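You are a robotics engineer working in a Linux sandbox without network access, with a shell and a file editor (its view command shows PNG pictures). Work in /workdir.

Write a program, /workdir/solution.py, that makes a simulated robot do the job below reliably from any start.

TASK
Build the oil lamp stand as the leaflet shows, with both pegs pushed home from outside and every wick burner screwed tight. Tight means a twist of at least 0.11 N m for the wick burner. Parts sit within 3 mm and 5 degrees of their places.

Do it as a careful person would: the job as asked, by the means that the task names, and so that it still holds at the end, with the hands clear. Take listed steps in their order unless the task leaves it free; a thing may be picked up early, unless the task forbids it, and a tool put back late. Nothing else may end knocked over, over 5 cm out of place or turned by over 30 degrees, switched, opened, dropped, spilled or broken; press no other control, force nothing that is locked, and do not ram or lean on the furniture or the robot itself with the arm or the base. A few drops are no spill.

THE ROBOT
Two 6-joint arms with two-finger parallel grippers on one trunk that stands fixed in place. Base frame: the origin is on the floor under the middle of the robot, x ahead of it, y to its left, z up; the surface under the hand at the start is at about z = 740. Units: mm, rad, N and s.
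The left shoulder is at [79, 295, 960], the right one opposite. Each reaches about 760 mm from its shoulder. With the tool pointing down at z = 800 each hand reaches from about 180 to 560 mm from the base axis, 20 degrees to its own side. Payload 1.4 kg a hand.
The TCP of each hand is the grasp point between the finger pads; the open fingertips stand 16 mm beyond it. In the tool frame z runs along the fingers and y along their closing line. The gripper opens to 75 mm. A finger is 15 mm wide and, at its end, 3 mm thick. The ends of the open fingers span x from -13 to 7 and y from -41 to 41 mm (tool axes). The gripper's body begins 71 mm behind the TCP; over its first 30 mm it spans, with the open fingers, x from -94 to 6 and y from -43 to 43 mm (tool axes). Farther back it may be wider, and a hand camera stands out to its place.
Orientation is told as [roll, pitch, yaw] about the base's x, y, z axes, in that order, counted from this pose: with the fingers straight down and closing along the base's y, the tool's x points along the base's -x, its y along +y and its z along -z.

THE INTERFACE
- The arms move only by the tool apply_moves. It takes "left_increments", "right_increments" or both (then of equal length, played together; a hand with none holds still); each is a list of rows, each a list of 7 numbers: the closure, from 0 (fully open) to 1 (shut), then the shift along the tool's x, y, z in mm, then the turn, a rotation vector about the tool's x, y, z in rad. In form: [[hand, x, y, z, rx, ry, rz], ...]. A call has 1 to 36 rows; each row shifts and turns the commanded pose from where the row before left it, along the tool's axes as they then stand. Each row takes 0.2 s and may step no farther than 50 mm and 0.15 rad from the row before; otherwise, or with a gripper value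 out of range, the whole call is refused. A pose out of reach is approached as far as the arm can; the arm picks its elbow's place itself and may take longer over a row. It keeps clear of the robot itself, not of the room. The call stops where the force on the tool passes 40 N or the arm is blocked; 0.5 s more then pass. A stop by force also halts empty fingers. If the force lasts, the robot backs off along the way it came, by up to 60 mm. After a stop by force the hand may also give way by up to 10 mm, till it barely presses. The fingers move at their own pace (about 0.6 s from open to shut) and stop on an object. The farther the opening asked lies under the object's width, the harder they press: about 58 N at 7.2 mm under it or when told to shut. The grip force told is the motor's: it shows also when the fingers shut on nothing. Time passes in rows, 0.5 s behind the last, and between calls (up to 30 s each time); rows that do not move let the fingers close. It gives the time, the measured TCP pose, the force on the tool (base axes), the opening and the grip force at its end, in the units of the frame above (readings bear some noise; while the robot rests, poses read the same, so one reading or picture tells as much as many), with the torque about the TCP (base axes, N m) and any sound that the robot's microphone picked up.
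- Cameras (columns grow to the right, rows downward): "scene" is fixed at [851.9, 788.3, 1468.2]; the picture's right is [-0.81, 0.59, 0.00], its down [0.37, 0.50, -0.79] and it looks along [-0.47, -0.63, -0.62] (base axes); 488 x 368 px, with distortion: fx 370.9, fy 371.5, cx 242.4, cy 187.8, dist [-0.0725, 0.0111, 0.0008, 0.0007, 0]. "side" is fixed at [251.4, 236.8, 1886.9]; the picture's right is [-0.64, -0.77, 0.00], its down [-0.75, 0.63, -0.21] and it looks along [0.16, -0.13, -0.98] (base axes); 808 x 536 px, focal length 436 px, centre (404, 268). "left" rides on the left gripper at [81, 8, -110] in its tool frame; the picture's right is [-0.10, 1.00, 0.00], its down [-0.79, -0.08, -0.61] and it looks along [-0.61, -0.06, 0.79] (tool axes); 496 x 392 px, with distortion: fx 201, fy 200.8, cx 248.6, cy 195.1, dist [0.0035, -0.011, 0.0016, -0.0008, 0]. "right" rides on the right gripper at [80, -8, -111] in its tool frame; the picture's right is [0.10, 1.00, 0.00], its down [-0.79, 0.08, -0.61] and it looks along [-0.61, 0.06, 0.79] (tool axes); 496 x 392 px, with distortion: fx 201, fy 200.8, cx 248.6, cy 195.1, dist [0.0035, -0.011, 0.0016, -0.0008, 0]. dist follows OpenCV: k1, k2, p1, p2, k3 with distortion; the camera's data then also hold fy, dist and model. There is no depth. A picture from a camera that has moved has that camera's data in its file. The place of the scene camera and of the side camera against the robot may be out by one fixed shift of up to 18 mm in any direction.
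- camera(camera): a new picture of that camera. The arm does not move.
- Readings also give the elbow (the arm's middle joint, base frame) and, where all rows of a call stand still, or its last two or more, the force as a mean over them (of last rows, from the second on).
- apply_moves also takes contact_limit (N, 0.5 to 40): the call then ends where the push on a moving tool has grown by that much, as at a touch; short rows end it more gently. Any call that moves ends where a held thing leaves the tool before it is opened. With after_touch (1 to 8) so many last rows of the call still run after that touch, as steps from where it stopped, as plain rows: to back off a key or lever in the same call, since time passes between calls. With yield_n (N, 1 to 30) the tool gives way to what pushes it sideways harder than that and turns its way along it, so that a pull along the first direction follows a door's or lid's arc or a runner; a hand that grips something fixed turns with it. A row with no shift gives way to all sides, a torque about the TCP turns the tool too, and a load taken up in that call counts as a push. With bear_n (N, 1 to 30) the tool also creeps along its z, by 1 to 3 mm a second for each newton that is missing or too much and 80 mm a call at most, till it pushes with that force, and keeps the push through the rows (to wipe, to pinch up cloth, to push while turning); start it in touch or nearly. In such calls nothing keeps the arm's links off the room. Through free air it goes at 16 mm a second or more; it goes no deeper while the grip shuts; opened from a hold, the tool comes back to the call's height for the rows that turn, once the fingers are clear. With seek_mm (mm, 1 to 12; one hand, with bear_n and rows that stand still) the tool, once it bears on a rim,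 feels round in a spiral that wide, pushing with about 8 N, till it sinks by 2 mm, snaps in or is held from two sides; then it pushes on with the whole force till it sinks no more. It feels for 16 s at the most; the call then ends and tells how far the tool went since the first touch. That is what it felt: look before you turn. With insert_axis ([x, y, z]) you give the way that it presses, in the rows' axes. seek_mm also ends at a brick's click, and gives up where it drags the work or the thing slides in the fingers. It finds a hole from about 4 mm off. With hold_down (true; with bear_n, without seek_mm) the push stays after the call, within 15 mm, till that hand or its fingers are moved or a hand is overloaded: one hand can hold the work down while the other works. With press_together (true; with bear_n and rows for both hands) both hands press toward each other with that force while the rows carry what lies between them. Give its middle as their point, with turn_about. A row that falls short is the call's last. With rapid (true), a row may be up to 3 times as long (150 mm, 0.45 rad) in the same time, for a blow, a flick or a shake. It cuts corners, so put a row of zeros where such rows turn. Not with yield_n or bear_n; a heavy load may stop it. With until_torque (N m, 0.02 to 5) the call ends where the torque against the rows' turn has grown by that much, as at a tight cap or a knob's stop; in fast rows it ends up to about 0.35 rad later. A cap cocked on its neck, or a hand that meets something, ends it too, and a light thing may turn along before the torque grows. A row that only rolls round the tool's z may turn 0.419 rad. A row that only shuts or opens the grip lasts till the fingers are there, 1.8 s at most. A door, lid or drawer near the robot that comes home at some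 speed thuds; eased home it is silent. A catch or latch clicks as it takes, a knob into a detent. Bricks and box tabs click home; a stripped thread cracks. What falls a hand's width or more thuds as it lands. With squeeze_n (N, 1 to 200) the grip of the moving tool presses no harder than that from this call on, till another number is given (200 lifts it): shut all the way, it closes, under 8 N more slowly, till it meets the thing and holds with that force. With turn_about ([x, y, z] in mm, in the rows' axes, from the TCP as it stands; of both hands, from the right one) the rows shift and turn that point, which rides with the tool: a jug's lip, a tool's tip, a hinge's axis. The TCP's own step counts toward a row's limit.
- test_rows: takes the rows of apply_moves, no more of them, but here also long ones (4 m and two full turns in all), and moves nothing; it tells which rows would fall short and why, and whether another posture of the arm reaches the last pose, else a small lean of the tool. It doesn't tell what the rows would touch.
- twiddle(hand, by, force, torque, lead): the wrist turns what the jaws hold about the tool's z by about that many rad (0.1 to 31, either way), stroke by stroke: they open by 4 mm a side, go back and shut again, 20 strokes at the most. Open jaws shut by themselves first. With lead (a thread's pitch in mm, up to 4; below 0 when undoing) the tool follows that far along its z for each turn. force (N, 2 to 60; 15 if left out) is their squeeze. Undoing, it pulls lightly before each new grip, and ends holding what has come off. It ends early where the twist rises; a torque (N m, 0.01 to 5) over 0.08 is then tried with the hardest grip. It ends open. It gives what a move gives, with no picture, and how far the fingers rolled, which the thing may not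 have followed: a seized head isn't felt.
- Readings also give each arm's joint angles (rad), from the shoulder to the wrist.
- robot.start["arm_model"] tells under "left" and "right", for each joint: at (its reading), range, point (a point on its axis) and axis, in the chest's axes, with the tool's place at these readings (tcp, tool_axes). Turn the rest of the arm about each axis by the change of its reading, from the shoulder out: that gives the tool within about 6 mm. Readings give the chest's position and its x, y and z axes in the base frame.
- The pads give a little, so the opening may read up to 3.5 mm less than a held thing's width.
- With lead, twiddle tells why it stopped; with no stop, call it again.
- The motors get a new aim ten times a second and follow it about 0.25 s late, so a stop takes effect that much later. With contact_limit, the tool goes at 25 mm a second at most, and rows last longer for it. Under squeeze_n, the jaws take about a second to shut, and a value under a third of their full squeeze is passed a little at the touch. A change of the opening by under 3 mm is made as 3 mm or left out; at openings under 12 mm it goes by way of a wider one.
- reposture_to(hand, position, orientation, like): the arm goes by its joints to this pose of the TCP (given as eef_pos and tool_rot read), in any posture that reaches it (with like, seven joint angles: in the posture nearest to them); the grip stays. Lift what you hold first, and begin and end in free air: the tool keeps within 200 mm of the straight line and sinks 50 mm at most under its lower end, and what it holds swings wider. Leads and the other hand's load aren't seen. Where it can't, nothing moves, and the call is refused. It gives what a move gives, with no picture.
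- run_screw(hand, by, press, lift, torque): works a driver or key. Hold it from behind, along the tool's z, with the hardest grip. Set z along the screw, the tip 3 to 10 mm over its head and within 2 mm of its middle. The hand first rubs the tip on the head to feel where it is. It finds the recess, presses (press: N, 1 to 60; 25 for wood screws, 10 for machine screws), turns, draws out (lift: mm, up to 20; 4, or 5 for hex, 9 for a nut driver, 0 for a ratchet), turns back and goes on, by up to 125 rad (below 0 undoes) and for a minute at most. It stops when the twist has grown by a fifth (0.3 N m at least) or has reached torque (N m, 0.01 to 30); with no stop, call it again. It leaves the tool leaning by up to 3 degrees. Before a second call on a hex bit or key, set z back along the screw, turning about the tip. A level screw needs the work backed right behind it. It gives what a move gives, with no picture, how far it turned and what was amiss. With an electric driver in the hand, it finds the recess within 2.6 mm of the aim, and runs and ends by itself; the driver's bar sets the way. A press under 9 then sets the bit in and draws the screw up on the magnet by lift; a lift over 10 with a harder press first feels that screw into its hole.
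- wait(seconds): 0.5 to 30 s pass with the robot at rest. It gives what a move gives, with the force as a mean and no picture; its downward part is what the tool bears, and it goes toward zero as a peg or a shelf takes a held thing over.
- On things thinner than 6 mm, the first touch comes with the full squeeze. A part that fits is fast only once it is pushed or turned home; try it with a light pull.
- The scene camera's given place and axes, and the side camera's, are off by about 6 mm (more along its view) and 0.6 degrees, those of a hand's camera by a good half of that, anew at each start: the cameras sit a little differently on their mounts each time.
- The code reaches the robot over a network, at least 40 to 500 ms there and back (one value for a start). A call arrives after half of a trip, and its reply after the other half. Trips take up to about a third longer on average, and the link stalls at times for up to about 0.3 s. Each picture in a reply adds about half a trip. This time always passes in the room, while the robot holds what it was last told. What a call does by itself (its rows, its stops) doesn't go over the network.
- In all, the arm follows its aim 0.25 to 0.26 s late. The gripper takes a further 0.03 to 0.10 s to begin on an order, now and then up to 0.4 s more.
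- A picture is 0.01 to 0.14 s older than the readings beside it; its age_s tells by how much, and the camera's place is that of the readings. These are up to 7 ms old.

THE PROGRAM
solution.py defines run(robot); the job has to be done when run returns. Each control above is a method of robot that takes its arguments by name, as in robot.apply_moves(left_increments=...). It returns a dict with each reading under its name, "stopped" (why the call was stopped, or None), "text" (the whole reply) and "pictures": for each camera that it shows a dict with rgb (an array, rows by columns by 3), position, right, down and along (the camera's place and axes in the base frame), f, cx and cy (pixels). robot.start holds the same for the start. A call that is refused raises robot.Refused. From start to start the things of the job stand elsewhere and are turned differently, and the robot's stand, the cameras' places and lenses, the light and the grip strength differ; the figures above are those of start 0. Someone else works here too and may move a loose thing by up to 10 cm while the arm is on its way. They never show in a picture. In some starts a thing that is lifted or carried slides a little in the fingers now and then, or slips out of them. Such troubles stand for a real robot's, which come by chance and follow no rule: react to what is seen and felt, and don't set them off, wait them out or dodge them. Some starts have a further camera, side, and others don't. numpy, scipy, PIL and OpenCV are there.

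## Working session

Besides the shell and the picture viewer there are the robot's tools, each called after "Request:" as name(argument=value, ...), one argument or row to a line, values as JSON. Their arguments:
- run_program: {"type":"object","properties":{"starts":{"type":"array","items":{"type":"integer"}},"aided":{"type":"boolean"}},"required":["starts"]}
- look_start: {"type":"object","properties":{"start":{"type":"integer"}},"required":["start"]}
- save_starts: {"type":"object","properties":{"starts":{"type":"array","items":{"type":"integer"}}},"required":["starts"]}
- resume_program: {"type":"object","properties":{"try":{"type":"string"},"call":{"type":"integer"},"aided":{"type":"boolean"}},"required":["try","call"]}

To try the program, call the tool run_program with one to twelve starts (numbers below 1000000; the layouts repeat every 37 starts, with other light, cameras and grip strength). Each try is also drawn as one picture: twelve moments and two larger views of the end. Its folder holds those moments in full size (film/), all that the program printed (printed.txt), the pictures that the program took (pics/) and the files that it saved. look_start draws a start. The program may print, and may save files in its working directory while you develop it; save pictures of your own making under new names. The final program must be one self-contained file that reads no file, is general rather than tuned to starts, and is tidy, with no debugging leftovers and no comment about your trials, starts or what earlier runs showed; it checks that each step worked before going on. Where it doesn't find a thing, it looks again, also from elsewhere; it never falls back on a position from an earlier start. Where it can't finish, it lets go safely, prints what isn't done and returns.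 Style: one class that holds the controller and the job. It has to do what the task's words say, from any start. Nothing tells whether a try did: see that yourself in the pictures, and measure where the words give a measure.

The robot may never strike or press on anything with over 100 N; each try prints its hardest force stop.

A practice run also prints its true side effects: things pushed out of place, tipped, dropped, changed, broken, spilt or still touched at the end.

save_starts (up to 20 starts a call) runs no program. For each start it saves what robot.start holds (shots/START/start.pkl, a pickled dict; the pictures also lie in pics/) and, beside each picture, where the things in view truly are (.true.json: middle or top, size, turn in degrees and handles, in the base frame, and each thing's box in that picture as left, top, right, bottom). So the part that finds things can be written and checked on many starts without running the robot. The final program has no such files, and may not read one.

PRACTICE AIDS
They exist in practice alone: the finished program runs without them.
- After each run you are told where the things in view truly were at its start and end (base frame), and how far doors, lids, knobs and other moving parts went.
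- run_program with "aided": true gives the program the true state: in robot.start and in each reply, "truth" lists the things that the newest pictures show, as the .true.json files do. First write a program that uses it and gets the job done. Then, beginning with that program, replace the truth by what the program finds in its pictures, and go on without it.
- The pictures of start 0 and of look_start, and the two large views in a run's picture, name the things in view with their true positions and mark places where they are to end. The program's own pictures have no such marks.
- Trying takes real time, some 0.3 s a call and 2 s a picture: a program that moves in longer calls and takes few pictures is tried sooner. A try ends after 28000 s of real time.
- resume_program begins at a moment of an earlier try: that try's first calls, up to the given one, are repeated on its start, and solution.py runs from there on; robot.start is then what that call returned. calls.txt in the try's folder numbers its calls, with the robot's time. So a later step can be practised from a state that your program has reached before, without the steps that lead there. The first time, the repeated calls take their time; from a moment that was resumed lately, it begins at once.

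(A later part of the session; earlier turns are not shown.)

Request:
run_program(
  starts=[20006,30029,40033,50031,60016,70010,81234,92345,123456,234560,345687,456765],
)

```text
start 20006: the program ran to its end; ended at 2665 s after 1308 calls; force stops 0; side effects: none; picture: runs/039_start20006/film.png
truly, at the start (base frame, mm): lamp stand base middle [566.0, 5.0, 755.0], turned -83.0 degrees; lamp rail middle [443.0, 77.0, 749.0], turned -90.0 degrees; stand post middle [715.0, 395.0, 796.0], turned -103.0 degrees; locking peg middle [345.0, 190.0, 748.0], turned -119.0 degrees; stand post middle [707.0, -99.0, 796.0], turned 146.0 degrees; locking peg middle [336.0, -82.0, 748.0], turned -63.0 degrees; green oil lamp middle [700.0, 250.0, 766.0], turned 97.0 degrees; glass chimney middle [523.0, 384.0, 771.0], turned 145.0 degrees; yellow oil lamp middle [497.0, 519.0, 766.0], turned -168.0 degrees; glass chimney middle [377.0, 341.0, 771.0], turned 164.0 degrees; yellow oil lamp middle [711.0, -33.0, 766.0], turned 177.0 degrees; glass chimney middle [402.0, -199.0, 771.0], turned 36.0 degrees; green oil lamp middle [414.0, -372.0, 766.0], turned -15.0 degrees; glass chimney middle [450.0, -263.0, 771.0], turned 90.0 degrees; crescent finial middle [679.0, -212.0, 828.0], turned -163.0 degrees; wick burner middle [344.0, 58.0, 757.0], turned 109.0 degrees
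truly, at the end (base frame, mm): lamp stand base middle [566.0, 5.0, 755.0], turned -83.0 degrees; lamp rail middle [566.0, 5.0, 827.0], turned -83.0 degrees; stand post middle [545.0, 182.0, 804.0], turned -83.0 degrees; locking peg middle [545.0, 188.0, 844.0], turned 97.0 degrees; stand post middle [587.0, -172.0, 804.0], turned 97.0 degrees; locking peg middle [588.0, -178.0, 844.0], turned 8.0 degrees; green oil lamp middle [552.0, 130.0, 850.0], turned -94.0 degrees; glass chimney middle [560.0, 53.0, 897.0], turned 106.0 degrees; yellow oil lamp middle [561.0, 54.0, 850.0], turned 66.0 degrees; glass chimney middle [551.0, 131.0, 897.0], turned 129.0 degrees; yellow oil lamp middle [571.0, -43.0, 850.0], turned -62.0 degrees; glass chimney middle [581.0, -120.0, 897.0], turned 34.0 degrees; green oil lamp middle [582.0, -119.0, 850.0], turned 54.0 degrees; glass chimney middle [572.0, -42.0, 897.0], turned 111.0 degrees; crescent finial middle [567.0, 5.0, 912.0], turned -84.0 degrees; wick burner middle [561.0, 54.0, 884.0], turned 50.0 degrees
Setback: the yellow is not where it was
Setback: the hand does not get to the burner
The lamp stand is built.

start 30029: the program ran to its end; ended at 2677 s after 1193 calls; force stops 0; side effects: none; picture: runs/039_start30029/film.png
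truly, at the start (base frame, mm): lamp stand base middle [406.0, 20.0, 755.0], turned -90.0 degrees; lamp rail middle [300.0, 56.0, 749.0], turned -88.0 degrees; stand post middle [550.0, 106.0, 796.0], turned 137.0 degrees; locking peg middle [231.0, 68.0, 748.0], turned -103.0 degrees; stand post middle [511.0, 32.0, 796.0], turned 111.0 degrees; locking peg middle [189.0, -66.0, 748.0], turned -95.0 degrees; green oil lamp middle [300.0, 316.0, 766.0], turned 107.0 degrees; glass chimney middle [213.0, 469.0, 771.0], turned 88.0 degrees; yellow oil lamp middle [541.0, 292.0, 766.0], turned -98.0 degrees; glass chimney middle [529.0, 185.0, 771.0], turned 38.0 degrees; yellow oil lamp middle [538.0, -115.0, 766.0], turned 101.0 degrees; glass chimney middle [501.0, -238.0, 771.0], turned -4.0 degrees; green oil lamp middle [662.0, -251.0, 766.0], turned -34.0 degrees; glass chimney middle [333.0, -256.0, 771.0], turned 171.0 degrees; crescent finial middle [217.0, -459.0, 747.0], turned -6.0 degrees; wick burner middle [320.0, 505.0, 757.0], turned -64.0 degrees
truly, at the end (base frame, mm): lamp stand base middle [406.0, 20.0, 755.0], turned -90.0 degrees; lamp rail middle [406.0, 20.0, 827.0], turned -90.0 degrees; stand post middle [406.0, -158.0, 804.0], turned 90.0 degrees; locking peg middle [406.0, 204.0, 844.0], turned 90.0 degrees; stand post middle [406.0, 198.0, 804.0], turned 90.0 degrees; locking peg middle [406.0, -164.0, 844.0], turned 90.0 degrees; green oil lamp middle [407.0, 144.0, 850.0], turned -80.0 degrees; glass chimney middle [407.0, 143.0, 897.0], turned -26.0 degrees; yellow oil lamp middle [406.0, 69.0, 850.0], turned -21.0 degrees; glass chimney middle [407.0, 68.0, 897.0], turned 61.0 degrees; yellow oil lamp middle [405.0, -28.0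, 850.0], turned -50.0 degrees; glass chimney middle [406.0, -26.0, 897.0], turned 30.0 degrees; green oil lamp middle [406.0, -106.0, 850.0], turned 81.0 degrees; glass chimney middle [406.0, -105.0, 897.0], turned -139.0 degrees; crescent finial middle [406.0, 20.0, 912.0], turned 89.0 degrees; wick burner middle [406.0, 69.0, 884.0], turned -29.0 degrees
Setback: the finial does not sit right
The lamp stand is built.

start 40033: the program ran to its end; ended at 2729 s after 1267 calls; force stops 0; side effects: none; picture: runs/039_start40033/film.png
truly, at the start (base frame, mm): lamp stand base middle [544.0, -66.0, 755.0], turned -91.0 degrees; lamp rail middle [446.0, -24.0, 749.0], turned -90.0 degrees; stand post middle [668.0, 136.0, 796.0], turned 108.0 degrees; locking peg middle [390.0, 113.0, 748.0], turned -101.0 degrees; stand post middle [408.0, -338.0, 796.0], turned 132.0 degrees; locking peg middle [360.0, -206.0, 748.0], turned -84.0 degrees; green oil lamp middle [670.0, -66.0, 766.0], turned 175.0 degrees; glass chimney middle [487.0, 355.0, 771.0], turned 67.0 degrees; yellow oil lamp middle [405.0, 349.0, 766.0], turned -128.0 degrees; glass chimney middle [445.0, 264.0, 771.0], turned -14.0 degrees; yellow oil lamp middle [765.0, -354.0, 766.0], turned 94.0 degrees; glass chimney middle [660.0, -264.0, 771.0], turned -130.0 degrees; green oil lamp middle [626.0, -344.0, 766.0], turned 178.0 degrees; glass chimney middle [559.0, -379.0, 771.0], turned -56.0 degrees; crescent finial middle [399.0, -516.0, 828.0], turned -11.0 degrees; wick burner middle [380.0, -110.0, 757.0], turned -97.0 degrees
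truly, at the end (base frame, mm): lamp stand base middle [544.0, -66.0, 755.0], turned -91.0 degrees; lamp rail middle [545.0, -66.0, 827.0], turned -91.0 degrees; stand post middle [546.0, 112.0, 804.0], turned 89.0 degrees; locking peg middle [547.0, 119.0, 844.0], turned 89.0 degrees; stand post middle [543.0, -244.0, 804.0], turned 89.0 degrees; locking peg middle [543.0, -250.0, 844.0], turned 90.0 degrees; green oil lamp middle [546.0, 60.0, 850.0], turned -135.0 degrees; glass chimney middle [545.0, 61.0, 897.0], turned 40.0 degrees; yellow oil lamp middle [546.0, -17.0, 850.0], turned -24.0 degrees; glass chimney middle [546.0, -18.0, 897.0], turned -90.0 degrees; yellow oil lamp middle [545.0, -113.0, 850.0], turned -109.0 degrees; glass chimney middle [546.0, -112.0, 897.0], turned -144.0 degrees; green oil lamp middle [544.0, -191.0, 850.0], turned -175.0 degrees; glass chimney middle [545.0, -191.0, 897.0], turned -30.0 degrees; crescent finial middle [545.0, -66.0, 912.0], turned 90.0 degrees; wick burner middle [545.0, -113.0, 884.0], turned 36.0 degrees
Setback: the post is not where it was
The lamp stand is built.

start 50031: the program ran to its end; ended at 2408 s after 1222 calls; force stops 0; side effects: none; picture: runs/039_start50031/film.png
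truly, at the start (base frame, mm): lamp stand base middle [494.0, 32.0, 755.0], turned -88.0 degrees; lamp rail middle [371.0, 116.0, 749.0], turned -92.0 degrees; stand post middle [635.0, 134.0, 796.0], turned 94.0 degrees; locking peg middle [302.0, 111.0, 748.0], turned -86.0 degrees; stand post middle [600.0, 61.0, 796.0], turned 8.0 degrees; locking peg middle [284.0, -49.0, 748.0], turned -87.0 degrees; green oil lamp middle [568.0, 569.0, 766.0], turned 128.0 degrees; glass chimney middle [476.0, 289.0, 771.0], turned 53.0 degrees; yellow oil lamp middle [619.0, 311.0, 766.0], turned 115.0 degrees; glass chimney middle [653.0, 412.0, 771.0], turned -69.0 degrees; yellow oil lamp middle [663.0, 18.0, 766.0], turned 85.0 degrees; glass chimney middle [674.0, -70.0, 771.0], turned -179.0 degrees; green oil lamp middle [478.0, -368.0, 766.0], turned 88.0 degrees; glass chimney middle [287.0, -165.0, 771.0], turned 104.0 degrees; crescent finial middle [348.0, -303.0, 828.0], turned 78.0 degrees; wick burner middle [541.0, 358.0, 757.0], turned -90.0 degrees
truly, at the end (base frame, mm): lamp stand base middle [494.0, 32.0, 755.0], turned -88.0 degrees; lamp rail middle [495.0, 33.0, 827.0], turned -88.0 degrees; stand post middle [487.0, 211.0, 804.0], turned 92.0 degrees; locking peg middle [487.0, 217.0, 844.0], turned 92.0 degrees; stand post middle [502.0, -145.0, 804.0], turned -88.0 degrees; locking peg middle [502.0, -151.0, 844.0], turned 93.0 degrees; green oil lamp middle [490.0, 159.0, 850.0], turned 40.0 degrees; glass chimney middle [488.0, 159.0, 897.0], turned -20.0 degrees; yellow oil lamp middle [494.0, 81.0, 850.0], turned -42.0 degrees; glass chimney middle [498.0, -14.0, 897.0], turned -105.0 degrees; yellow oil lamp middle [497.0, -14.0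, 850.0], turned 145.0 degrees; glass chimney middle [501.0, -90.0, 897.0], turned 162.0 degrees; green oil lamp middle [501.0, -91.0, 850.0], turned -8.0 degrees; glass chimney middle [494.0, 80.0, 897.0], turned 144.0 degrees; crescent finial middle [495.0, 33.0, 912.0], turned 93.0 degrees; wick burner middle [494.0, 81.0, 884.0], turned 100.0 degrees
Setback: the yellow is not where it was
Setback: the finial does not sit right
The lamp stand is built.

start 60016: the program ran to its end; ended at 2531 s after 1303 calls; force stops 0; side effects: none; picture: runs/039_start60016/film.png
truly, at the start (base frame, mm): lamp stand base middle [456.0, -8.0, 755.0], turned -88.0 degrees; lamp rail middle [327.0, 12.0, 749.0], turned -87.0 degrees; stand post middle [567.0, 16.0, 796.0], turned -144.0 degrees; locking peg middle [244.0, 170.0, 748.0], turned -94.0 degrees; stand post middle [299.0, -338.0, 796.0], turned -166.0 degrees; locking peg middle [238.0, -9.0, 748.0], turned -83.0 degrees; green oil lamp middle [456.0, 414.0, 766.0], turned 78.0 degrees; glass chimney middle [556.0, 177.0, 771.0], turned 41.0 degrees; yellow oil lamp middle [600.0, 300.0, 766.0], turned -78.0 degrees; glass chimney middle [314.0, 494.0, 771.0], turned 32.0 degrees; yellow oil lamp middle [365.0, -288.0, 766.0], turned 89.0 degrees; glass chimney middle [607.0, -313.0, 771.0], turned 3.0 degrees; green oil lamp middle [407.0, -467.0, 766.0], turned -136.0 degrees; glass chimney middle [434.0, -355.0, 771.0], turned -17.0 degrees; crescent finial middle [274.0, -418.0, 828.0], turned 94.0 degrees; wick burner middle [353.0, 334.0, 757.0], turned 103.0 degrees
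truly, at the end (base frame, mm): lamp stand base middle [456.0, -8.0, 755.0], turned -88.0 degrees; lamp rail middle [456.0, -7.0, 827.0], turned -88.0 degrees; stand post middle [450.0, 170.0, 804.0], turned -88.0 degrees; locking peg middle [462.0, -192.0, 844.0], turned -88.0 degrees; stand post middle [462.0, -186.0, 804.0], turned -88.0 degrees; locking peg middle [449.0, 177.0, 844.0], turned -88.0 degrees; green oil lamp middle [452.0, 117.0, 850.0], turned 107.0 degrees; glass chimney middle [457.0, -54.0, 897.0], turned 31.0 degrees; yellow oil lamp middle [453.0, 41.0, 850.0], turned -32.0 degrees; glass chimney middle [453.0, 117.0, 897.0], turned -39.0 degrees; yellow oil lamp middle [457.0, -54.0, 850.0], turned 111.0 degrees; glass chimney middle [454.0, 42.0, 897.0], turned 45.0 degrees; green oil lamp middle [459.0, -132.0, 850.0], turned -43.0 degrees; glass chimney middle [458.0, -131.0, 897.0], turned 12.0 degrees; crescent finial middle [456.0, -7.0, 912.0], turned -88.0 degrees; wick burner middle [452.0, 117.0, 884.0], turned 147.0 degrees
Setback: the peg does not sit right
Setback: the peg is not seen in the hand
Setback: the finial does not sit right
The lamp stand is built.

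start 70010: the program ran to its end; ended at 2493 s after 1087 calls; force stops 0; side effects: none; picture: runs/039_start70010/film.png
truly, at the start (base frame, mm): lamp stand base middle [466.0, -29.0, 755.0], turned -92.0 degrees; lamp rail middle [343.0, 33.0, 749.0], turned -85.0 degrees; stand post middle [437.0, 265.0, 796.0], turned 161.0 degrees; locking peg middle [221.0, 91.0, 748.0], turned -78.0 degrees; stand post middle [428.0, -466.0, 796.0], turned 45.0 degrees; locking peg middle [249.0, -48.0, 748.0], turned -78.0 degrees; green oil lamp middle [378.0, 454.0, 766.0], turned -173.0 degrees; glass chimney middle [358.0, 381.0, 771.0], turned -15.0 degrees; yellow oil lamp middle [616.0, 367.0, 766.0], turned -84.0 degrees; glass chimney middle [572.0, 227.0, 771.0], turned -179.0 degrees; yellow oil lamp middle [584.0, 19.0, 766.0], turned -28.0 degrees; glass chimney middle [254.0, -156.0, 771.0], turned -135.0 degrees; green oil lamp middle [306.0, -402.0, 766.0], turned -16.0 degrees; glass chimney middle [463.0, -328.0, 771.0], turned -28.0 degrees; crescent finial middle [566.0, -130.0, 828.0], turned -81.0 degrees; wick burner middle [446.0, 404.0, 757.0], turned 126.0 degrees
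truly, at the end (base frame, mm): lamp stand base middle [466.0, -29.0, 755.0], turned -92.0 degrees; lamp rail middle [466.0, -28.0, 827.0], turned -92.0 degrees; stand post middle [472.0, 149.0, 804.0], turned 88.0 degrees; locking peg middle [472.0, 156.0, 844.0], turned 88.0 degrees; stand post middle [460.0, -206.0, 804.0], turned 88.0 degrees; locking peg middle [460.0, -213.0, 844.0], turned 88.0 degrees; green oil lamp middle [470.0, 98.0, 850.0], turned 109.0 degrees; glass chimney middle [470.0, 98.0, 897.0], turned -65.0 degrees; yellow oil lamp middle [468.0, 21.0, 850.0], turned -24.0 degrees; glass chimney middle [468.0, 20.0, 897.0], turned 162.0 degrees; yellow oil lamp middle [463.0, -75.0, 850.0], turned -22.0 degrees; glass chimney middle [462.0, -151.0, 897.0], turned -179.0 degrees; green oil lamp middle [461.0, -152.0, 850.0], turned 23.0 degrees; glass chimney middle [463.0, -74.0, 897.0], turned 4.0 degrees; crescent finial middle [466.0, -28.0, 912.0], turned -93.0 degrees; wick burner middle [470.0, 98.0, 884.0], turned 63.0 degrees
Setback: the green is not where it was
The lamp stand is built.

start 81234: the program ran to its end; ended at 3054 s after 1512 calls; force stops 0; side effects: none; picture: runs/039_start81234/film.png
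truly, at the start (base frame, mm): lamp stand base middle [446.0, -57.0, 755.0], turned -89.0 degrees; lamp rail middle [326.0, -44.0, 749.0], turned -87.0 degrees; stand post middle [584.0, -29.0, 796.0], turned 158.0 degrees; locking peg middle [251.0, -32.0, 748.0], turned -102.0 degrees; stand post middle [558.0, -110.0, 796.0], turned 134.0 degrees; locking peg middle [243.0, -162.0, 748.0], turned -98.0 degrees; green oil lamp middle [560.0, 290.0, 766.0], turned 107.0 degrees; glass chimney middle [442.0, 244.0, 771.0], turned 11.0 degrees; yellow oil lamp middle [559.0, 164.0, 766.0], turned -72.0 degrees; glass chimney middle [356.0, 291.0, 771.0], turned 17.0 degrees; yellow oil lamp middle [455.0, -479.0, 766.0], turned 10.0 degrees; glass chimney middle [487.0, -309.0, 771.0], turned 82.0 degrees; green oil lamp middle [332.0, -357.0, 766.0], turned 27.0 degrees; glass chimney middle [247.0, -454.0, 771.0], turned 131.0 degrees; crescent finial middle [635.0, -250.0, 828.0], turned 119.0 degrees; wick burner middle [245.0, -98.0, 757.0], turned 170.0 degrees
truly, at the end (base frame, mm): lamp stand base middle [442.0, -56.0, 755.0], turned -88.0 degrees; lamp rail middle [443.0, -56.0, 827.0], turned -88.0 degrees; stand post middle [435.0, 121.0, 804.0], turned -88.0 degrees; locking peg middle [436.0, 128.0, 844.0], turned 2.0 degrees; stand post middle [449.0, -234.0, 804.0], turned 92.0 degrees; locking peg middle [450.0, -241.0, 844.0], turned 92.0 degrees; green oil lamp middle [438.0, 70.0, 850.0], turned -57.0 degrees; glass chimney middle [443.0, -8.0, 897.0], turned -116.0 degrees; yellow oil lamp middle [441.0, -7.0, 850.0], turned 13.0 degrees; glass chimney middle [437.0, 70.0, 897.0], turned -12.0 degrees; yellow oil lamp middle [443.0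, -105.0, 850.0], turned 107.0 degrees; glass chimney middle [447.0, -181.0, 897.0], turned 133.0 degrees; green oil lamp middle [448.0, -181.0, 850.0], turned 22.0 degrees; glass chimney middle [444.0, -104.0, 897.0], turned -149.0 degrees; crescent finial middle [443.0, -56.0, 912.0], turned 92.0 degrees; wick burner middle [443.0, -105.0, 884.0], turned -156.0 degrees
Setback: a peg is not home yet
Setback: the peg is not where it was
Setback: the peg is not where it was
Setback: the stand is not where it was
Setback: a peg is not home yet
Setback: stopped in row 13 (left hand): the held thing left the tool; the commanded pose is now the measured one
The lamp stand is built.

start 92345: the program ran to its end; ended at 3102 s after 1217 calls; force stops 0; side effects: none; picture: runs/039_start92345/film.png
truly, at the start (base frame, mm): lamp stand base middle [447.0, 84.0, 755.0], turned -90.0 degrees; lamp rail middle [336.0, 25.0, 749.0], turned -91.0 degrees; stand post middle [535.0, 296.0, 796.0], turned 17.0 degrees; locking peg middle [231.0, 83.0, 748.0], turned -69.0 degrees; stand post middle [574.0, -99.0, 796.0], turned -8.0 degrees; locking peg middle [275.0, -63.0, 748.0], turned -83.0 degrees; green oil lamp middle [243.0, 202.0, 766.0], turned -79.0 degrees; glass chimney middle [545.0, 7.0, 771.0], turned -138.0 degrees; yellow oil lamp middle [431.0, 484.0, 766.0], turned 159.0 degrees; glass chimney middle [529.0, 374.0, 771.0], turned 68.0 degrees; yellow oil lamp middle [651.0, -439.0, 766.0], turned -167.0 degrees; glass chimney middle [492.0, -205.0, 771.0], turned 167.0 degrees; green oil lamp middle [377.0, -404.0, 766.0], turned -117.0 degrees; glass chimney middle [274.0, -388.0, 771.0], turned -74.0 degrees; crescent finial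 middle [596.0, -178.0, 828.0], turned -11.0 degrees; wick burner middle [345.0, 294.0, 757.0], turned 169.0 degrees
truly, at the end (base frame, mm): lamp stand base middle [447.0, 85.0, 755.0], turned -90.0 degrees; lamp rail middle [448.0, 85.0, 827.0], turned -90.0 degrees; stand post middle [447.0, 263.0, 804.0], turned 90.0 degrees; locking peg middle [447.0, 270.0, 844.0], turned 90.0 degrees; stand post middle [447.0, -93.0, 804.0], turned 90.0 degrees; locking peg middle [447.0, -102.0, 844.0], turned 90.0 degrees; green oil lamp middle [447.0, 209.0, 850.0], turned -54.0 degrees; glass chimney middle [545.0, 7.0, 771.0], turned -138.0 degrees; yellow oil lamp middle [447.0, 132.0, 850.0], turned -57.0 degrees; glass chimney middle [529.0, 374.0, 771.0], turned 68.0 degrees; yellow oil lamp middle [447.0, 36.0, 850.0], turned 100.0 degrees; glass chimney middle [439.0, -196.0, 771.0], turned 166.0 degrees; green oil lamp middle [448.0, -39.0, 850.0], turned 121.0 degrees; glass chimney middle [274.0, -388.0, 771.0], turned -74.0 degrees; crescent finial middle [596.0, -178.0, 828.0], turned -11.0 degrees; wick burner middle [447.0, 132.0, 884.0], turned -75.0 degrees
Setback: the burner does not sit right
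Setback: the burner is not where it was
Setback: the fingers missed a burner
Setback: the burner is not found
Setback: the burner is not found
Setback: the burner is not found
Setback: the burner is not found
Setback: the burner is not found
Setback: the burner is not found
Setback: the burner is not found
Setback: the burner is not found
Setback: the burner is not found
Not done: burner, chimney, chimney, chimney, chimney, finial

start 123456: the program ran to its end; ended at 2466 s after 1187 calls; force stops 0; side effects: none; picture: runs/039_start123456/film.png
truly, at the start (base frame, mm): lamp stand base middle [481.0, -2.0, 755.0], turned -88.0 degrees; lamp rail middle [286.0, 86.0, 749.0], turned -91.0 degrees; stand post middle [334.0, 355.0, 796.0], turned -143.0 degrees; locking peg middle [186.0, 116.0, 748.0], turned -66.0 degrees; stand post middle [201.0, -353.0, 796.0], turned -35.0 degrees; locking peg middle [220.0, -19.0, 748.0], turned -73.0 degrees; green oil lamp middle [225.0, 341.0, 766.0], turned 160.0 degrees; glass chimney middle [503.0, 459.0, 771.0], turned -8.0 degrees; yellow oil lamp middle [371.0, 203.0, 766.0], turned -77.0 degrees; glass chimney middle [466.0, 296.0, 771.0], turned 79.0 degrees; yellow oil lamp middle [325.0, -383.0, 766.0], turned -40.0 degrees; glass chimney middle [308.0, -157.0, 771.0], turned 68.0 degrees; green oil lamp middle [332.0, -248.0, 766.0], turned -87.0 degrees; glass chimney middle [196.0, -180.0, 771.0], turned 91.0 degrees; crescent finial middle [551.0, -289.0, 828.0], turned -89.0 degrees; wick burner middle [296.0, 436.0, 757.0], turned 39.0 degrees
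truly, at the end (base frame, mm): lamp stand base middle [481.0, -2.0, 755.0], turned -88.0 degrees; lamp rail middle [481.0, -3.0, 827.0], turned -88.0 degrees; stand post middle [474.0, 175.0, 804.0], turned -88.0 degrees; locking peg middle [488.0, -186.0, 844.0], turned -88.0 degrees; stand post middle [489.0, -180.0, 804.0], turned 92.0 degrees; locking peg middle [473.0, 182.0, 844.0], turned -88.0 degrees; green oil lamp middle [476.0, 123.0, 850.0], turned -55.0 degrees; glass chimney middle [481.0, 45.0, 897.0], turned -61.0 degrees; yellow oil lamp middle [480.0, 46.0, 850.0], turned 42.0 degrees; glass chimney middle [477.0, 123.0, 897.0], turned 48.0 degrees; yellow oil lamp middle [483.0, -50.0, 850.0], turned -164.0 degrees; glass chimney middle [482.0, -49.0, 897.0], turned 61.0 degrees; green oil lamp middle [486.0, -127.0, 850.0], turned 114.0 degrees; glass chimney middle [486.0, -126.0, 897.0], turned 12.0 degrees; crescent finial middle [481.0, -3.0, 912.0], turned -88.0 degrees; wick burner middle [476.0, 123.0, 884.0], turned 86.0 degrees
Setback: the green is not where it was
The lamp stand is built.

start 234560: the program ran to its end; ended at 2709 s after 1122 calls; force stops 0; side effects: none; picture: runs/039_start234560/film.png
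truly, at the start (base frame, mm): lamp stand base middle [413.0, 127.0, 755.0], turned -88.0 degrees; lamp rail middle [288.0, 157.0, 749.0], turned -88.0 degrees; stand post middle [374.0, 406.0, 796.0], turned -102.0 degrees; locking peg middle [204.0, 219.0, 748.0], turned -88.0 degrees; stand post middle [491.0, -135.0, 796.0], turned -148.0 degrees; locking peg middle [186.0, 51.0, 748.0], turned -92.0 degrees; green oil lamp middle [569.0, 228.0, 766.0], turned -2.0 degrees; glass chimney middle [357.0, 538.0, 771.0], turned -174.0 degrees; yellow oil lamp middle [225.0, 416.0, 766.0], turned -50.0 degrees; glass chimney middle [507.0, 369.0, 771.0], turned 98.0 degrees; yellow oil lamp middle [212.0, -190.0, 766.0], turned 17.0 degrees; glass chimney middle [394.0, -173.0, 771.0], turned 146.0 degrees; green oil lamp middle [533.0, -18.0, 766.0], turned 105.0 degrees; glass chimney middle [401.0, -258.0, 771.0], turned -125.0 degrees; crescent finial middle [577.0, -173.0, 828.0], turned -65.0 degrees; wick burner middle [193.0, 298.0, 757.0], turned 29.0 degrees
truly, at the end (base frame, mm): lamp stand base middle [413.0, 127.0, 755.0], turned -88.0 degrees; lamp rail middle [414.0, 128.0, 827.0], turned -89.0 degrees; stand post middle [409.0, 305.0, 804.0], turned -88.0 degrees; locking peg middle [409.0, 312.0, 844.0], turned 91.0 degrees; stand post middle [418.0, -50.0, 804.0], turned -88.0 degrees; locking peg middle [418.0, -57.0, 844.0], turned 91.0 degrees; green oil lamp middle [417.0, 4.0, 850.0], turned 58.0 degrees; glass chimney middle [409.0, 252.0, 897.0], turned 136.0 degrees; yellow oil lamp middle [414.0, 80.0, 850.0], turned -64.0 degrees; glass chimney middle [411.0, 176.0, 897.0], turned 84.0 degrees; yellow oil lamp middle [412.0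, 176.0, 850.0], turned 69.0 degrees; glass chimney middle [418.0, 5.0, 897.0], turned -175.0 degrees; green oil lamp middle [410.0, 253.0, 850.0], turned -129.0 degrees; glass chimney middle [415.0, 80.0, 897.0], turned -81.0 degrees; crescent finial middle [414.0, 128.0, 912.0], turned -89.0 degrees; wick burner middle [412.0, 176.0, 884.0], turned 17.0 degrees
Setback: the hand does not get to the burner
Setback: the hand does not get to the burner
The lamp stand is built.

start 345687: the program ran to its end; ended at 2970 s after 1275 calls; force stops 0; side effects: none; picture: runs/039_start345687/film.png
truly, at the start (base frame, mm): lamp stand base middle [515.0, 12.0, 755.0], turned -91.0 degrees; lamp rail middle [380.0, -60.0, 749.0], turned -87.0 degrees; stand post middle [654.0, 247.0, 796.0], turned 19.0 degrees; locking peg middle [300.0, 127.0, 748.0], turned -66.0 degrees; stand post middle [358.0, -402.0, 796.0], turned 142.0 degrees; locking peg middle [284.0, -5.0, 748.0], turned -73.0 degrees; green oil lamp middle [649.0, 314.0, 766.0], turned 7.0 degrees; glass chimney middle [635.0, 153.0, 771.0], turned -57.0 degrees; yellow oil lamp middle [308.0, 441.0, 766.0], turned 113.0 degrees; glass chimney middle [376.0, 353.0, 771.0], turned -21.0 degrees; yellow oil lamp middle [462.0, -431.0, 766.0], turned -2.0 degrees; glass chimney middle [358.0, -314.0, 771.0], turned -33.0 degrees; green oil lamp middle [292.0, -170.0, 766.0], turned 137.0 degrees; glass chimney middle [471.0, -320.0, 771.0], turned -30.0 degrees; crescent finial middle [665.0, 11.0, 828.0], turned 62.0 degrees; wick burner middle [352.0, 278.0, 757.0], turned 90.0 degrees
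truly, at the end (base frame, mm): lamp stand base middle [516.0, 10.0, 755.0], turned -91.0 degrees; lamp rail middle [517.0, 10.0, 827.0], turned -91.0 degrees; stand post middle [520.0, 188.0, 804.0], turned -91.0 degrees; locking peg middle [520.0, 195.0, 844.0], turned 88.0 degrees; stand post middle [512.0, -168.0, 804.0], turned 89.0 degrees; locking peg middle [512.0, -176.0, 844.0], turned 89.0 degrees; green oil lamp middle [520.0, 135.0, 850.0], turned 72.0 degrees; glass chimney middle [520.0, 58.0, 897.0], turned -16.0 degrees; yellow oil lamp middle [519.0, 58.0, 850.0], turned -47.0 degrees; glass chimney middle [520.0, 135.0, 897.0], turned -47.0 degrees; yellow oil lamp middle [516.0, -38.0, 850.0], turned 64.0 degrees; glass chimney middle [514.0, -114.0, 897.0], turned -9.0 degrees; green oil lamp middle [514.0, -114.0, 850.0], turned -119.0 degrees; glass chimney middle [517.0, -37.0, 897.0], turned 7.0 degrees; crescent finial middle [517.0, 10.0, 912.0], turned 88.0 degrees; wick burner middle [520.0, 135.0, 884.0], turned -178.0 degrees
Setback: a peg is not home yet
Setback: a peg is not home yet
Setback: the green is not where it was
The lamp stand is built.

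start 456765: the program ran to its end; ended at 2573 s after 1243 calls; force stops 0; side effects: none; picture: runs/039_start456765/film.png
truly, at the start (base frame, mm): lamp stand base middle [497.0, 5.0, 755.0], turned -89.0 degrees; lamp rail middle [395.0, 32.0, 749.0], turned -90.0 degrees; stand post middle [521.0, 284.0, 796.0], turned -147.0 degrees; locking peg middle [312.0, 83.0, 748.0], turned -91.0 degrees; stand post middle [609.0, 9.0, 796.0], turned 98.0 degrees; locking peg middle [271.0, -73.0, 748.0], turned -74.0 degrees; green oil lamp middle [704.0, 262.0, 766.0], turned 98.0 degrees; glass chimney middle [666.0, 83.0, 771.0], turned -68.0 degrees; yellow oil lamp middle [423.0, 509.0, 766.0], turned -106.0 degrees; glass chimney middle [504.0, 346.0, 771.0], turned -164.0 degrees; yellow oil lamp middle [388.0, -267.0, 766.0], turned -166.0 degrees; glass chimney middle [336.0, -376.0, 771.0], turned -166.0 degrees; green oil lamp middle [544.0, -462.0, 766.0], turned 144.0 degrees; glass chimney middle [762.0, -261.0, 771.0], turned 171.0 degrees; crescent finial middle [628.0, -145.0, 828.0], turned 138.0 degrees; wick burner middle [437.0, 369.0, 757.0], turned 83.0 degrees
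truly, at the end (base frame, mm): lamp stand base middle [497.0, 5.0, 755.0], turned -89.0 degrees; lamp rail middle [498.0, 5.0, 827.0], turned -89.0 degrees; stand post middle [495.0, 183.0, 804.0], turned -89.0 degrees; locking peg middle [494.0, 189.0, 844.0], turned 91.0 degrees; stand post middle [501.0, -173.0, 804.0], turned 91.0 degrees; locking peg middle [501.0, -181.0, 844.0], turned 91.0 degrees; green oil lamp middle [496.0, 129.0, 850.0], turned -106.0 degrees; glass chimney middle [501.0, -120.0, 897.0], turned -24.0 degrees; yellow oil lamp middle [498.0, 53.0, 850.0], turned -33.0 degrees; glass chimney middle [497.0, 130.0, 897.0], turned 157.0 degrees; yellow oil lamp middle [499.0, -43.0, 850.0], turned -64.0 degrees; glass chimney middle [500.0, -42.0, 897.0], turned -117.0 degrees; green oil lamp middle [501.0, -120.0, 850.0], turned -47.0 degrees; glass chimney middle [498.0, 53.0, 897.0], turned 178.0 degrees; crescent finial middle [498.0, 5.0, 912.0], turned 90.0 degrees; wick burner middle [498.0, 53.0, 884.0], turned 172.0 degrees
Setback: the peg does not sit right
Setback: a peg is not home yet
The lamp stand is built.
```

```bash
cd /workdir; ls runs/039_start92345 runs/039_start92345/film; ls runs/039_start92345/pics | wc -l; cat runs/039_start92345/printed.txt; head -5 runs/039_start92345/calls.txt; cat dev/pk.py
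```

```text
runs/039_start92345:
calls.txt
film
film.png
pics
printed.txt
solution.py

runs/039_start92345/film:
00_0s.png
01_47s.png
02_149s.png
03_253s.png
04_404s.png
05_775s.png
06_967s.png
07_1337s.png
08_1651s.png
09_2043s.png
10_2800s.png
11_3102s.png
734
Setback: the burner does not sit right
Setback: the burner is not where it was
Setback: the fingers missed a burner
Setback: the burner is not found
Setback: the burner is not found
Setback: the burner is not found
Setback: the burner is not found
Setback: the burner is not found
Setback: the burner is not found
Setback: the burner is not found
Setback: the burner is not found
Setback: the burner is not found
Not done: burner, chimney, chimney, chimney, chimney, finial
1 1.9 s apply_moves
2 3.9 s apply_moves
3 4.3 s camera
4 6.9 s apply_moves
5 7.3 s camera
"""montage of the pictures of a plain run that see a point: pk.py RUN x y z lo hi n"""
import sys,glob,json,os,numpy as np,cv2
run=sys.argv[1];p=np.array(sys.argv[2:5],float);lo,hi,n=map(int,sys.argv[5:8]);rows=[]
for f in glob.glob(f'runs/{run}/pics/*.json'):
    b=os.path.basename(f);c=int(b.split('_')[0])
    if not lo<=c<=hi or not('left' in b or 'right' in b): continue
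    d=json.load(open(f));v=p-np.array(d['position']);z=v@d['along']
    u=np.array([v@d['right'],v@d['down']])/z*d['f']+[d['cx'],d['cy']]
    if z>40 and 30<u[0]<466 and 30<u[1]<270: rows.append((c,f,u,z))
rows.sort();print(len(rows),[r[0] for r in rows][-40:])
if len(sys.argv)>8: rows=[rows[i] for i in np.linspace(0,len(rows)-1,n).astype(int)]
T=[]
for c,f,u,z in rows[-n:]:
    im=cv2.imread(f[:-5]+'.png');s=320/(201*130/z);M=np.array([[s,0,160-s*u[0]],[0,s,160-s*u[1]]])
    t=cv2.warpAffine(im,M,(320,320),flags=cv2.INTER_CUBIC);cv2.putText(t,f'{c} {z:.0f}',(4,16),0,.5,(0,255,255));T.append(t)
while len(T)%4: T.append(T[0]*0)
cv2.imwrite('v/pk.png',np.vstack([np.hstack(T[i:i+4]) for i in range(0,len(T),4)]))
```

View /workdir/runs/039_start92345/film.png

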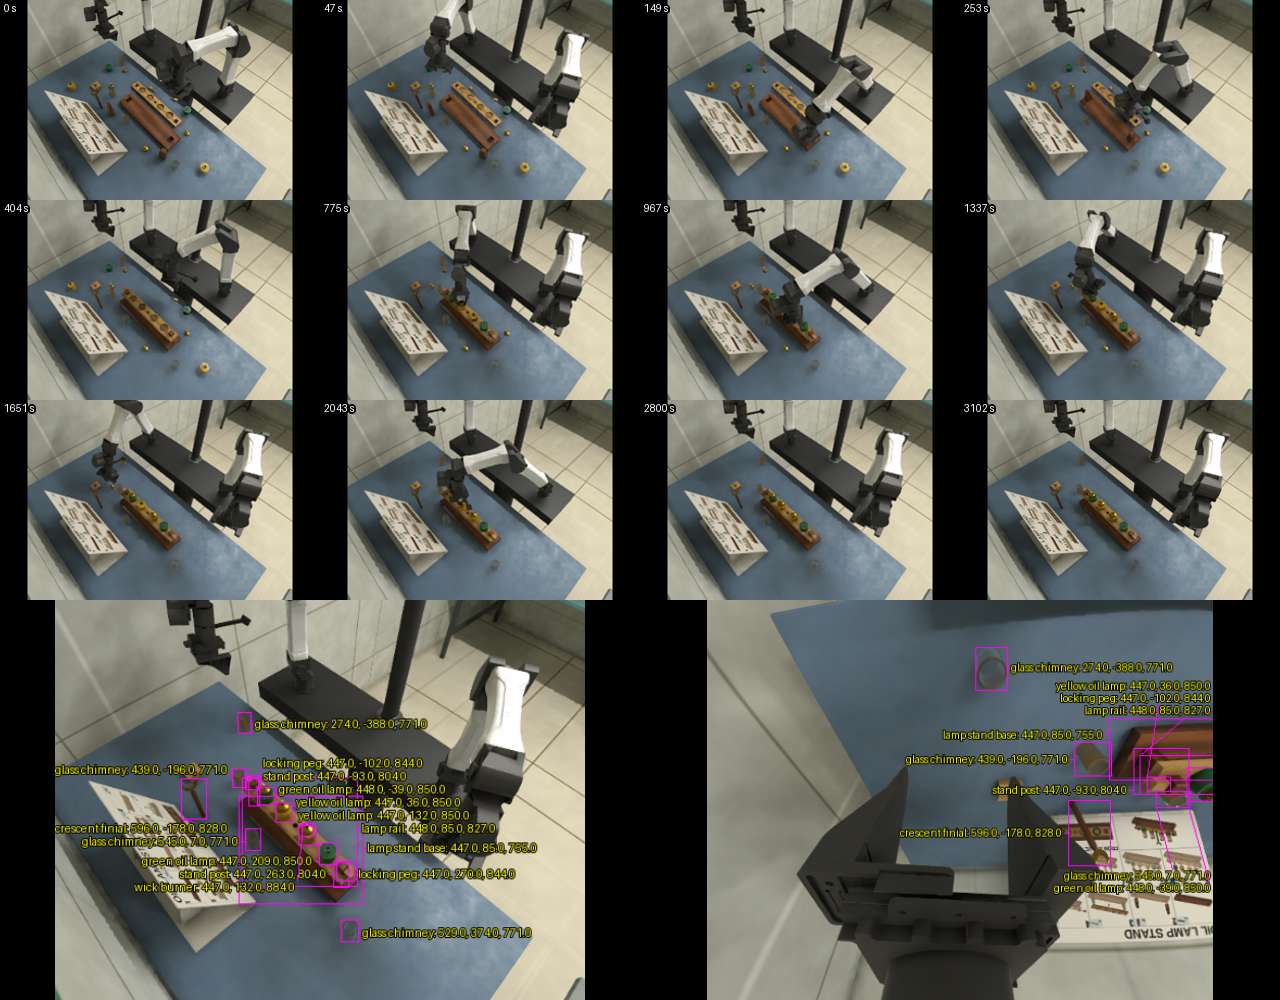

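```bash
cd /workdir && ./py dev/pk.py 039_start92345 447 209 880 0 2000 24 all; awk '{print $1,$2,$4}' runs/039_start92345/calls.txt | awk 'NR%40==0' | tr '\n' ';'
```

```text
199 [1096, 1098, 1102, 1104, 1109, 1116, 1129, 1131, 1135, 1141, 1143, 1145, 1150, 1160, 1162, 1168, 1170, 1173, 1175, 1184, 1186, 1195, 1200, 1204, 1206, 1211, 1218, 1228, 1230, 1235, 1237, 1242, 1248, 1257, 1259, 1265, 1268, 1272, 1274, 1276]
40 99.5 apply_moves;80 180.7 camera;120 273.3 apply_moves;160 338.6 apply_moves;200 413.4 apply_moves;240 487.3 apply_moves;280 575.0 apply_moves;320 645.7 apply_moves;360 732.1 apply_moves;400 806.1 camera;440 896.7 apply_moves;480 1000.7 apply_moves;520 1111.0 apply_moves;560 1192.7 apply_moves;600 1316.2 camera;640 1430.0 apply_moves;680 1510.0 apply_moves;720 1624.0 reposture_to;760 1711.7 apply_moves;800 1835.5 apply_moves;840 1940.6 apply_moves;880 2046.3 apply_moves;920 2155.8 camera;960 2279.0 apply_moves;1000 2388.8 camera;1040 2515.4 camera;1080 2652.6 camera;1120 2777.2 reposture_to;1160 2914.3 camera;1200 3054.3 apply_moves;
```

View /workdir/v/pk.png

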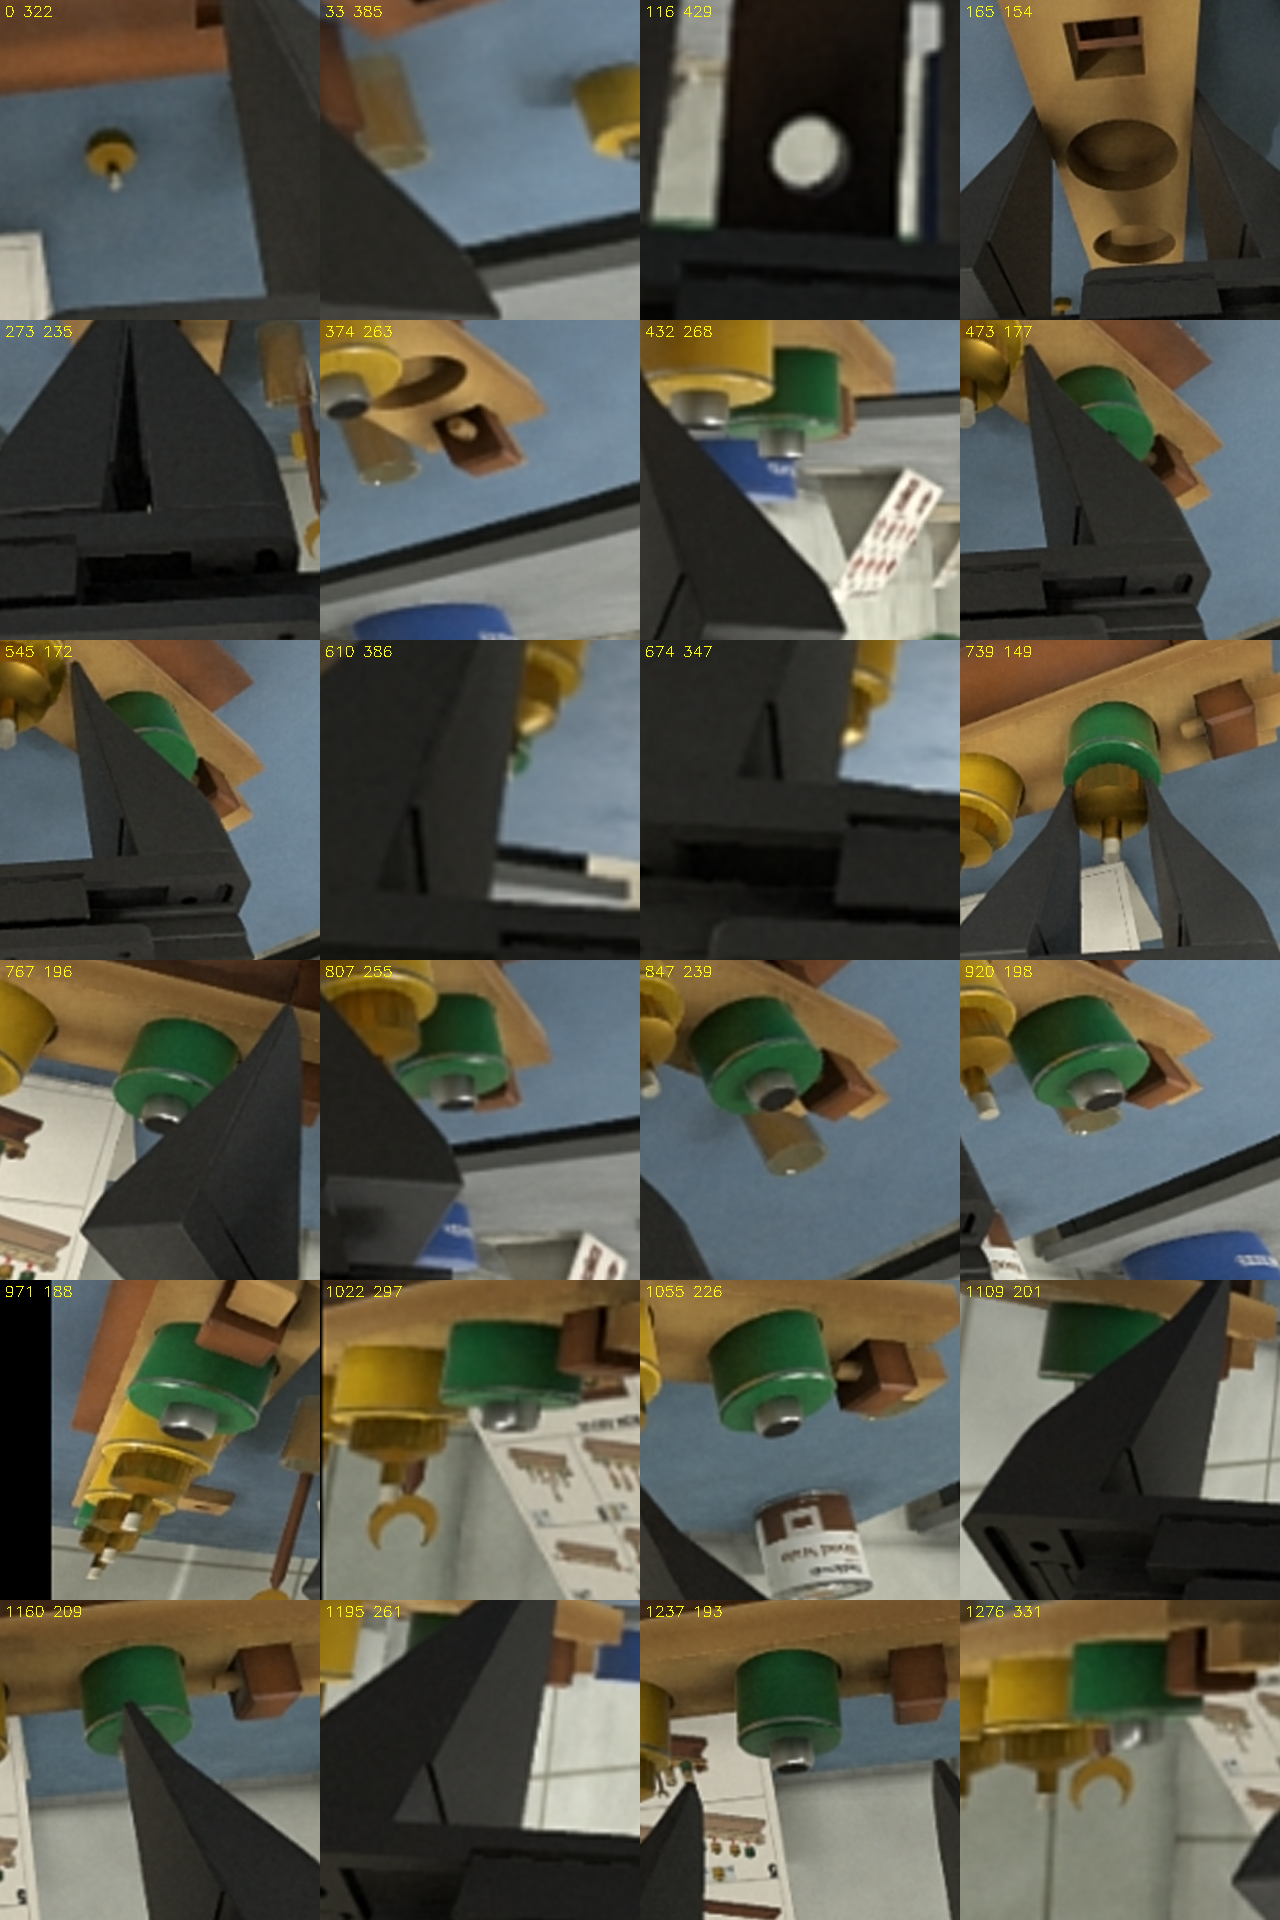

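```bash
cd /workdir && ./py dev/pk.py 039_start92345 447 209 880 725 775 20 all; ls runs/039_start92345/pics | grep -E '^(7[2-9][0-9]|8[0-1][0-9])_.*png' | tr '\n' ' '; sed -n 670,760p runs/039_start92345/calls.txt | tr '\n' ';'
```

```text
16 [730, 735, 737, 739, 744, 746, 748, 750, 755, 757, 763, 765, 767, 769, 771, 775]
726_left.png 728_left.png 730_left.png 735_left.png 737_left.png 739_left.png 744_left.png 746_left.png 748_left.png 750_left.png 755_left.png 757_left.png 763_left.png 765_left.png 767_left.png 769_left.png 771_left.png 773_left.png 775_left.png 777_left.png 779_left.png 782_left.png 784_left.png 786_left.png 790_right.png 793_right.png 795_right.png 798_right.png 800_right.png 803_right.png 805_right.png 807_right.png 813_right.png 815_right.png 817_right.png 819_right.png 670 1494.6 s camera;671 1497.2 s apply_moves;672 1498.6 s apply_moves;673 1500.1 s apply_moves;674 1501.6 s apply_moves;675 1501.9 s camera;676 1504.0 s apply_moves;677 1504.3 s camera;678 1507.3 s apply_moves;679 1507.7 s camera;680 1510.0 s apply_moves;681 1513.1 s apply_moves;682 1514.1 s reposture_to;683 1517.0 s apply_moves;684 1517.3 s camera;685 1523.8 s apply_moves;686 1524.2 s camera;687 1530.6 s apply_moves;688 1531.0 s camera;689 1538.5 s apply_moves;690 1538.9 s camera;691 1540.4 s reposture_to;692 1544.7 s apply_moves;693 1545.7 s reposture_to;694 1552.0 s apply_moves;695 1552.3 s camera;696 1555.6 s apply_moves;697 1555.9 s camera;698 1557.5 s reposture_to;699 1560.4 s apply_moves;700 1561.4 s reposture_to;701 1567.5 s apply_moves;702 1567.8 s camera;703 1573.0 s apply_moves;704 1573.3 s camera;705 1577.3 s apply_moves;706 1577.6 s camera;707 1583.2 s apply_moves;708 1583.6 s camera;709 1588.7 s apply_moves;710 1589.0 s camera;711 1595.6 s apply_moves;712 1595.9 s camera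;713 1603.6 s apply_moves;714 1603.9 s camera;715 1608.9 s apply_moves;716 1609.2 s camera;717 1617.5 s apply_moves;718 1617.8 s camera;719 1623.0 s apply_moves;720 1624.0 s reposture_to;721 1624.4 s camera;722 1629.9 s apply_moves;723 1630.2 s camera;724 1637.0 s apply_moves;725 1637.3 s camera;726 1642.4 s apply_moves;727 1646.7 s apply_moves;728 1647.7 s reposture_to;729 1648.0 s camera;730 1651.1 s apply_moves;731 1651.4 s camera;732 1654.5 s apply_moves;733 1654.8 s camera;734 1656.9 s apply_moves;735 1659.3 s apply_moves;736 1659.7 s camera;737 1661.8 s apply_moves;738 1662.2 s camera;739 1669.7 s apply_moves;740 1670.7 s reposture_to;741 1671.1 s camera;742 1674.1 s apply_moves;743 1674.5 s camera;744 1678.1 s apply_moves;745 1678.4 s camera;746 1680.6 s apply_moves;747 1682.4 s apply_moves;748 1683.5 s reposture_to;749 1685.9 s apply_moves;750 1686.9 s reposture_to;751 1687.2 s camera;752 1693.2 s apply_moves;753 1693.5 s camera;754 1697.1 s apply_moves;755 1697.4 s camera;756 1702.5 s apply_moves;757 1702.9 s camera;758 1707.7 s apply_moves;759 1708.0 s camera;760 1711.7 s apply_moves;
```

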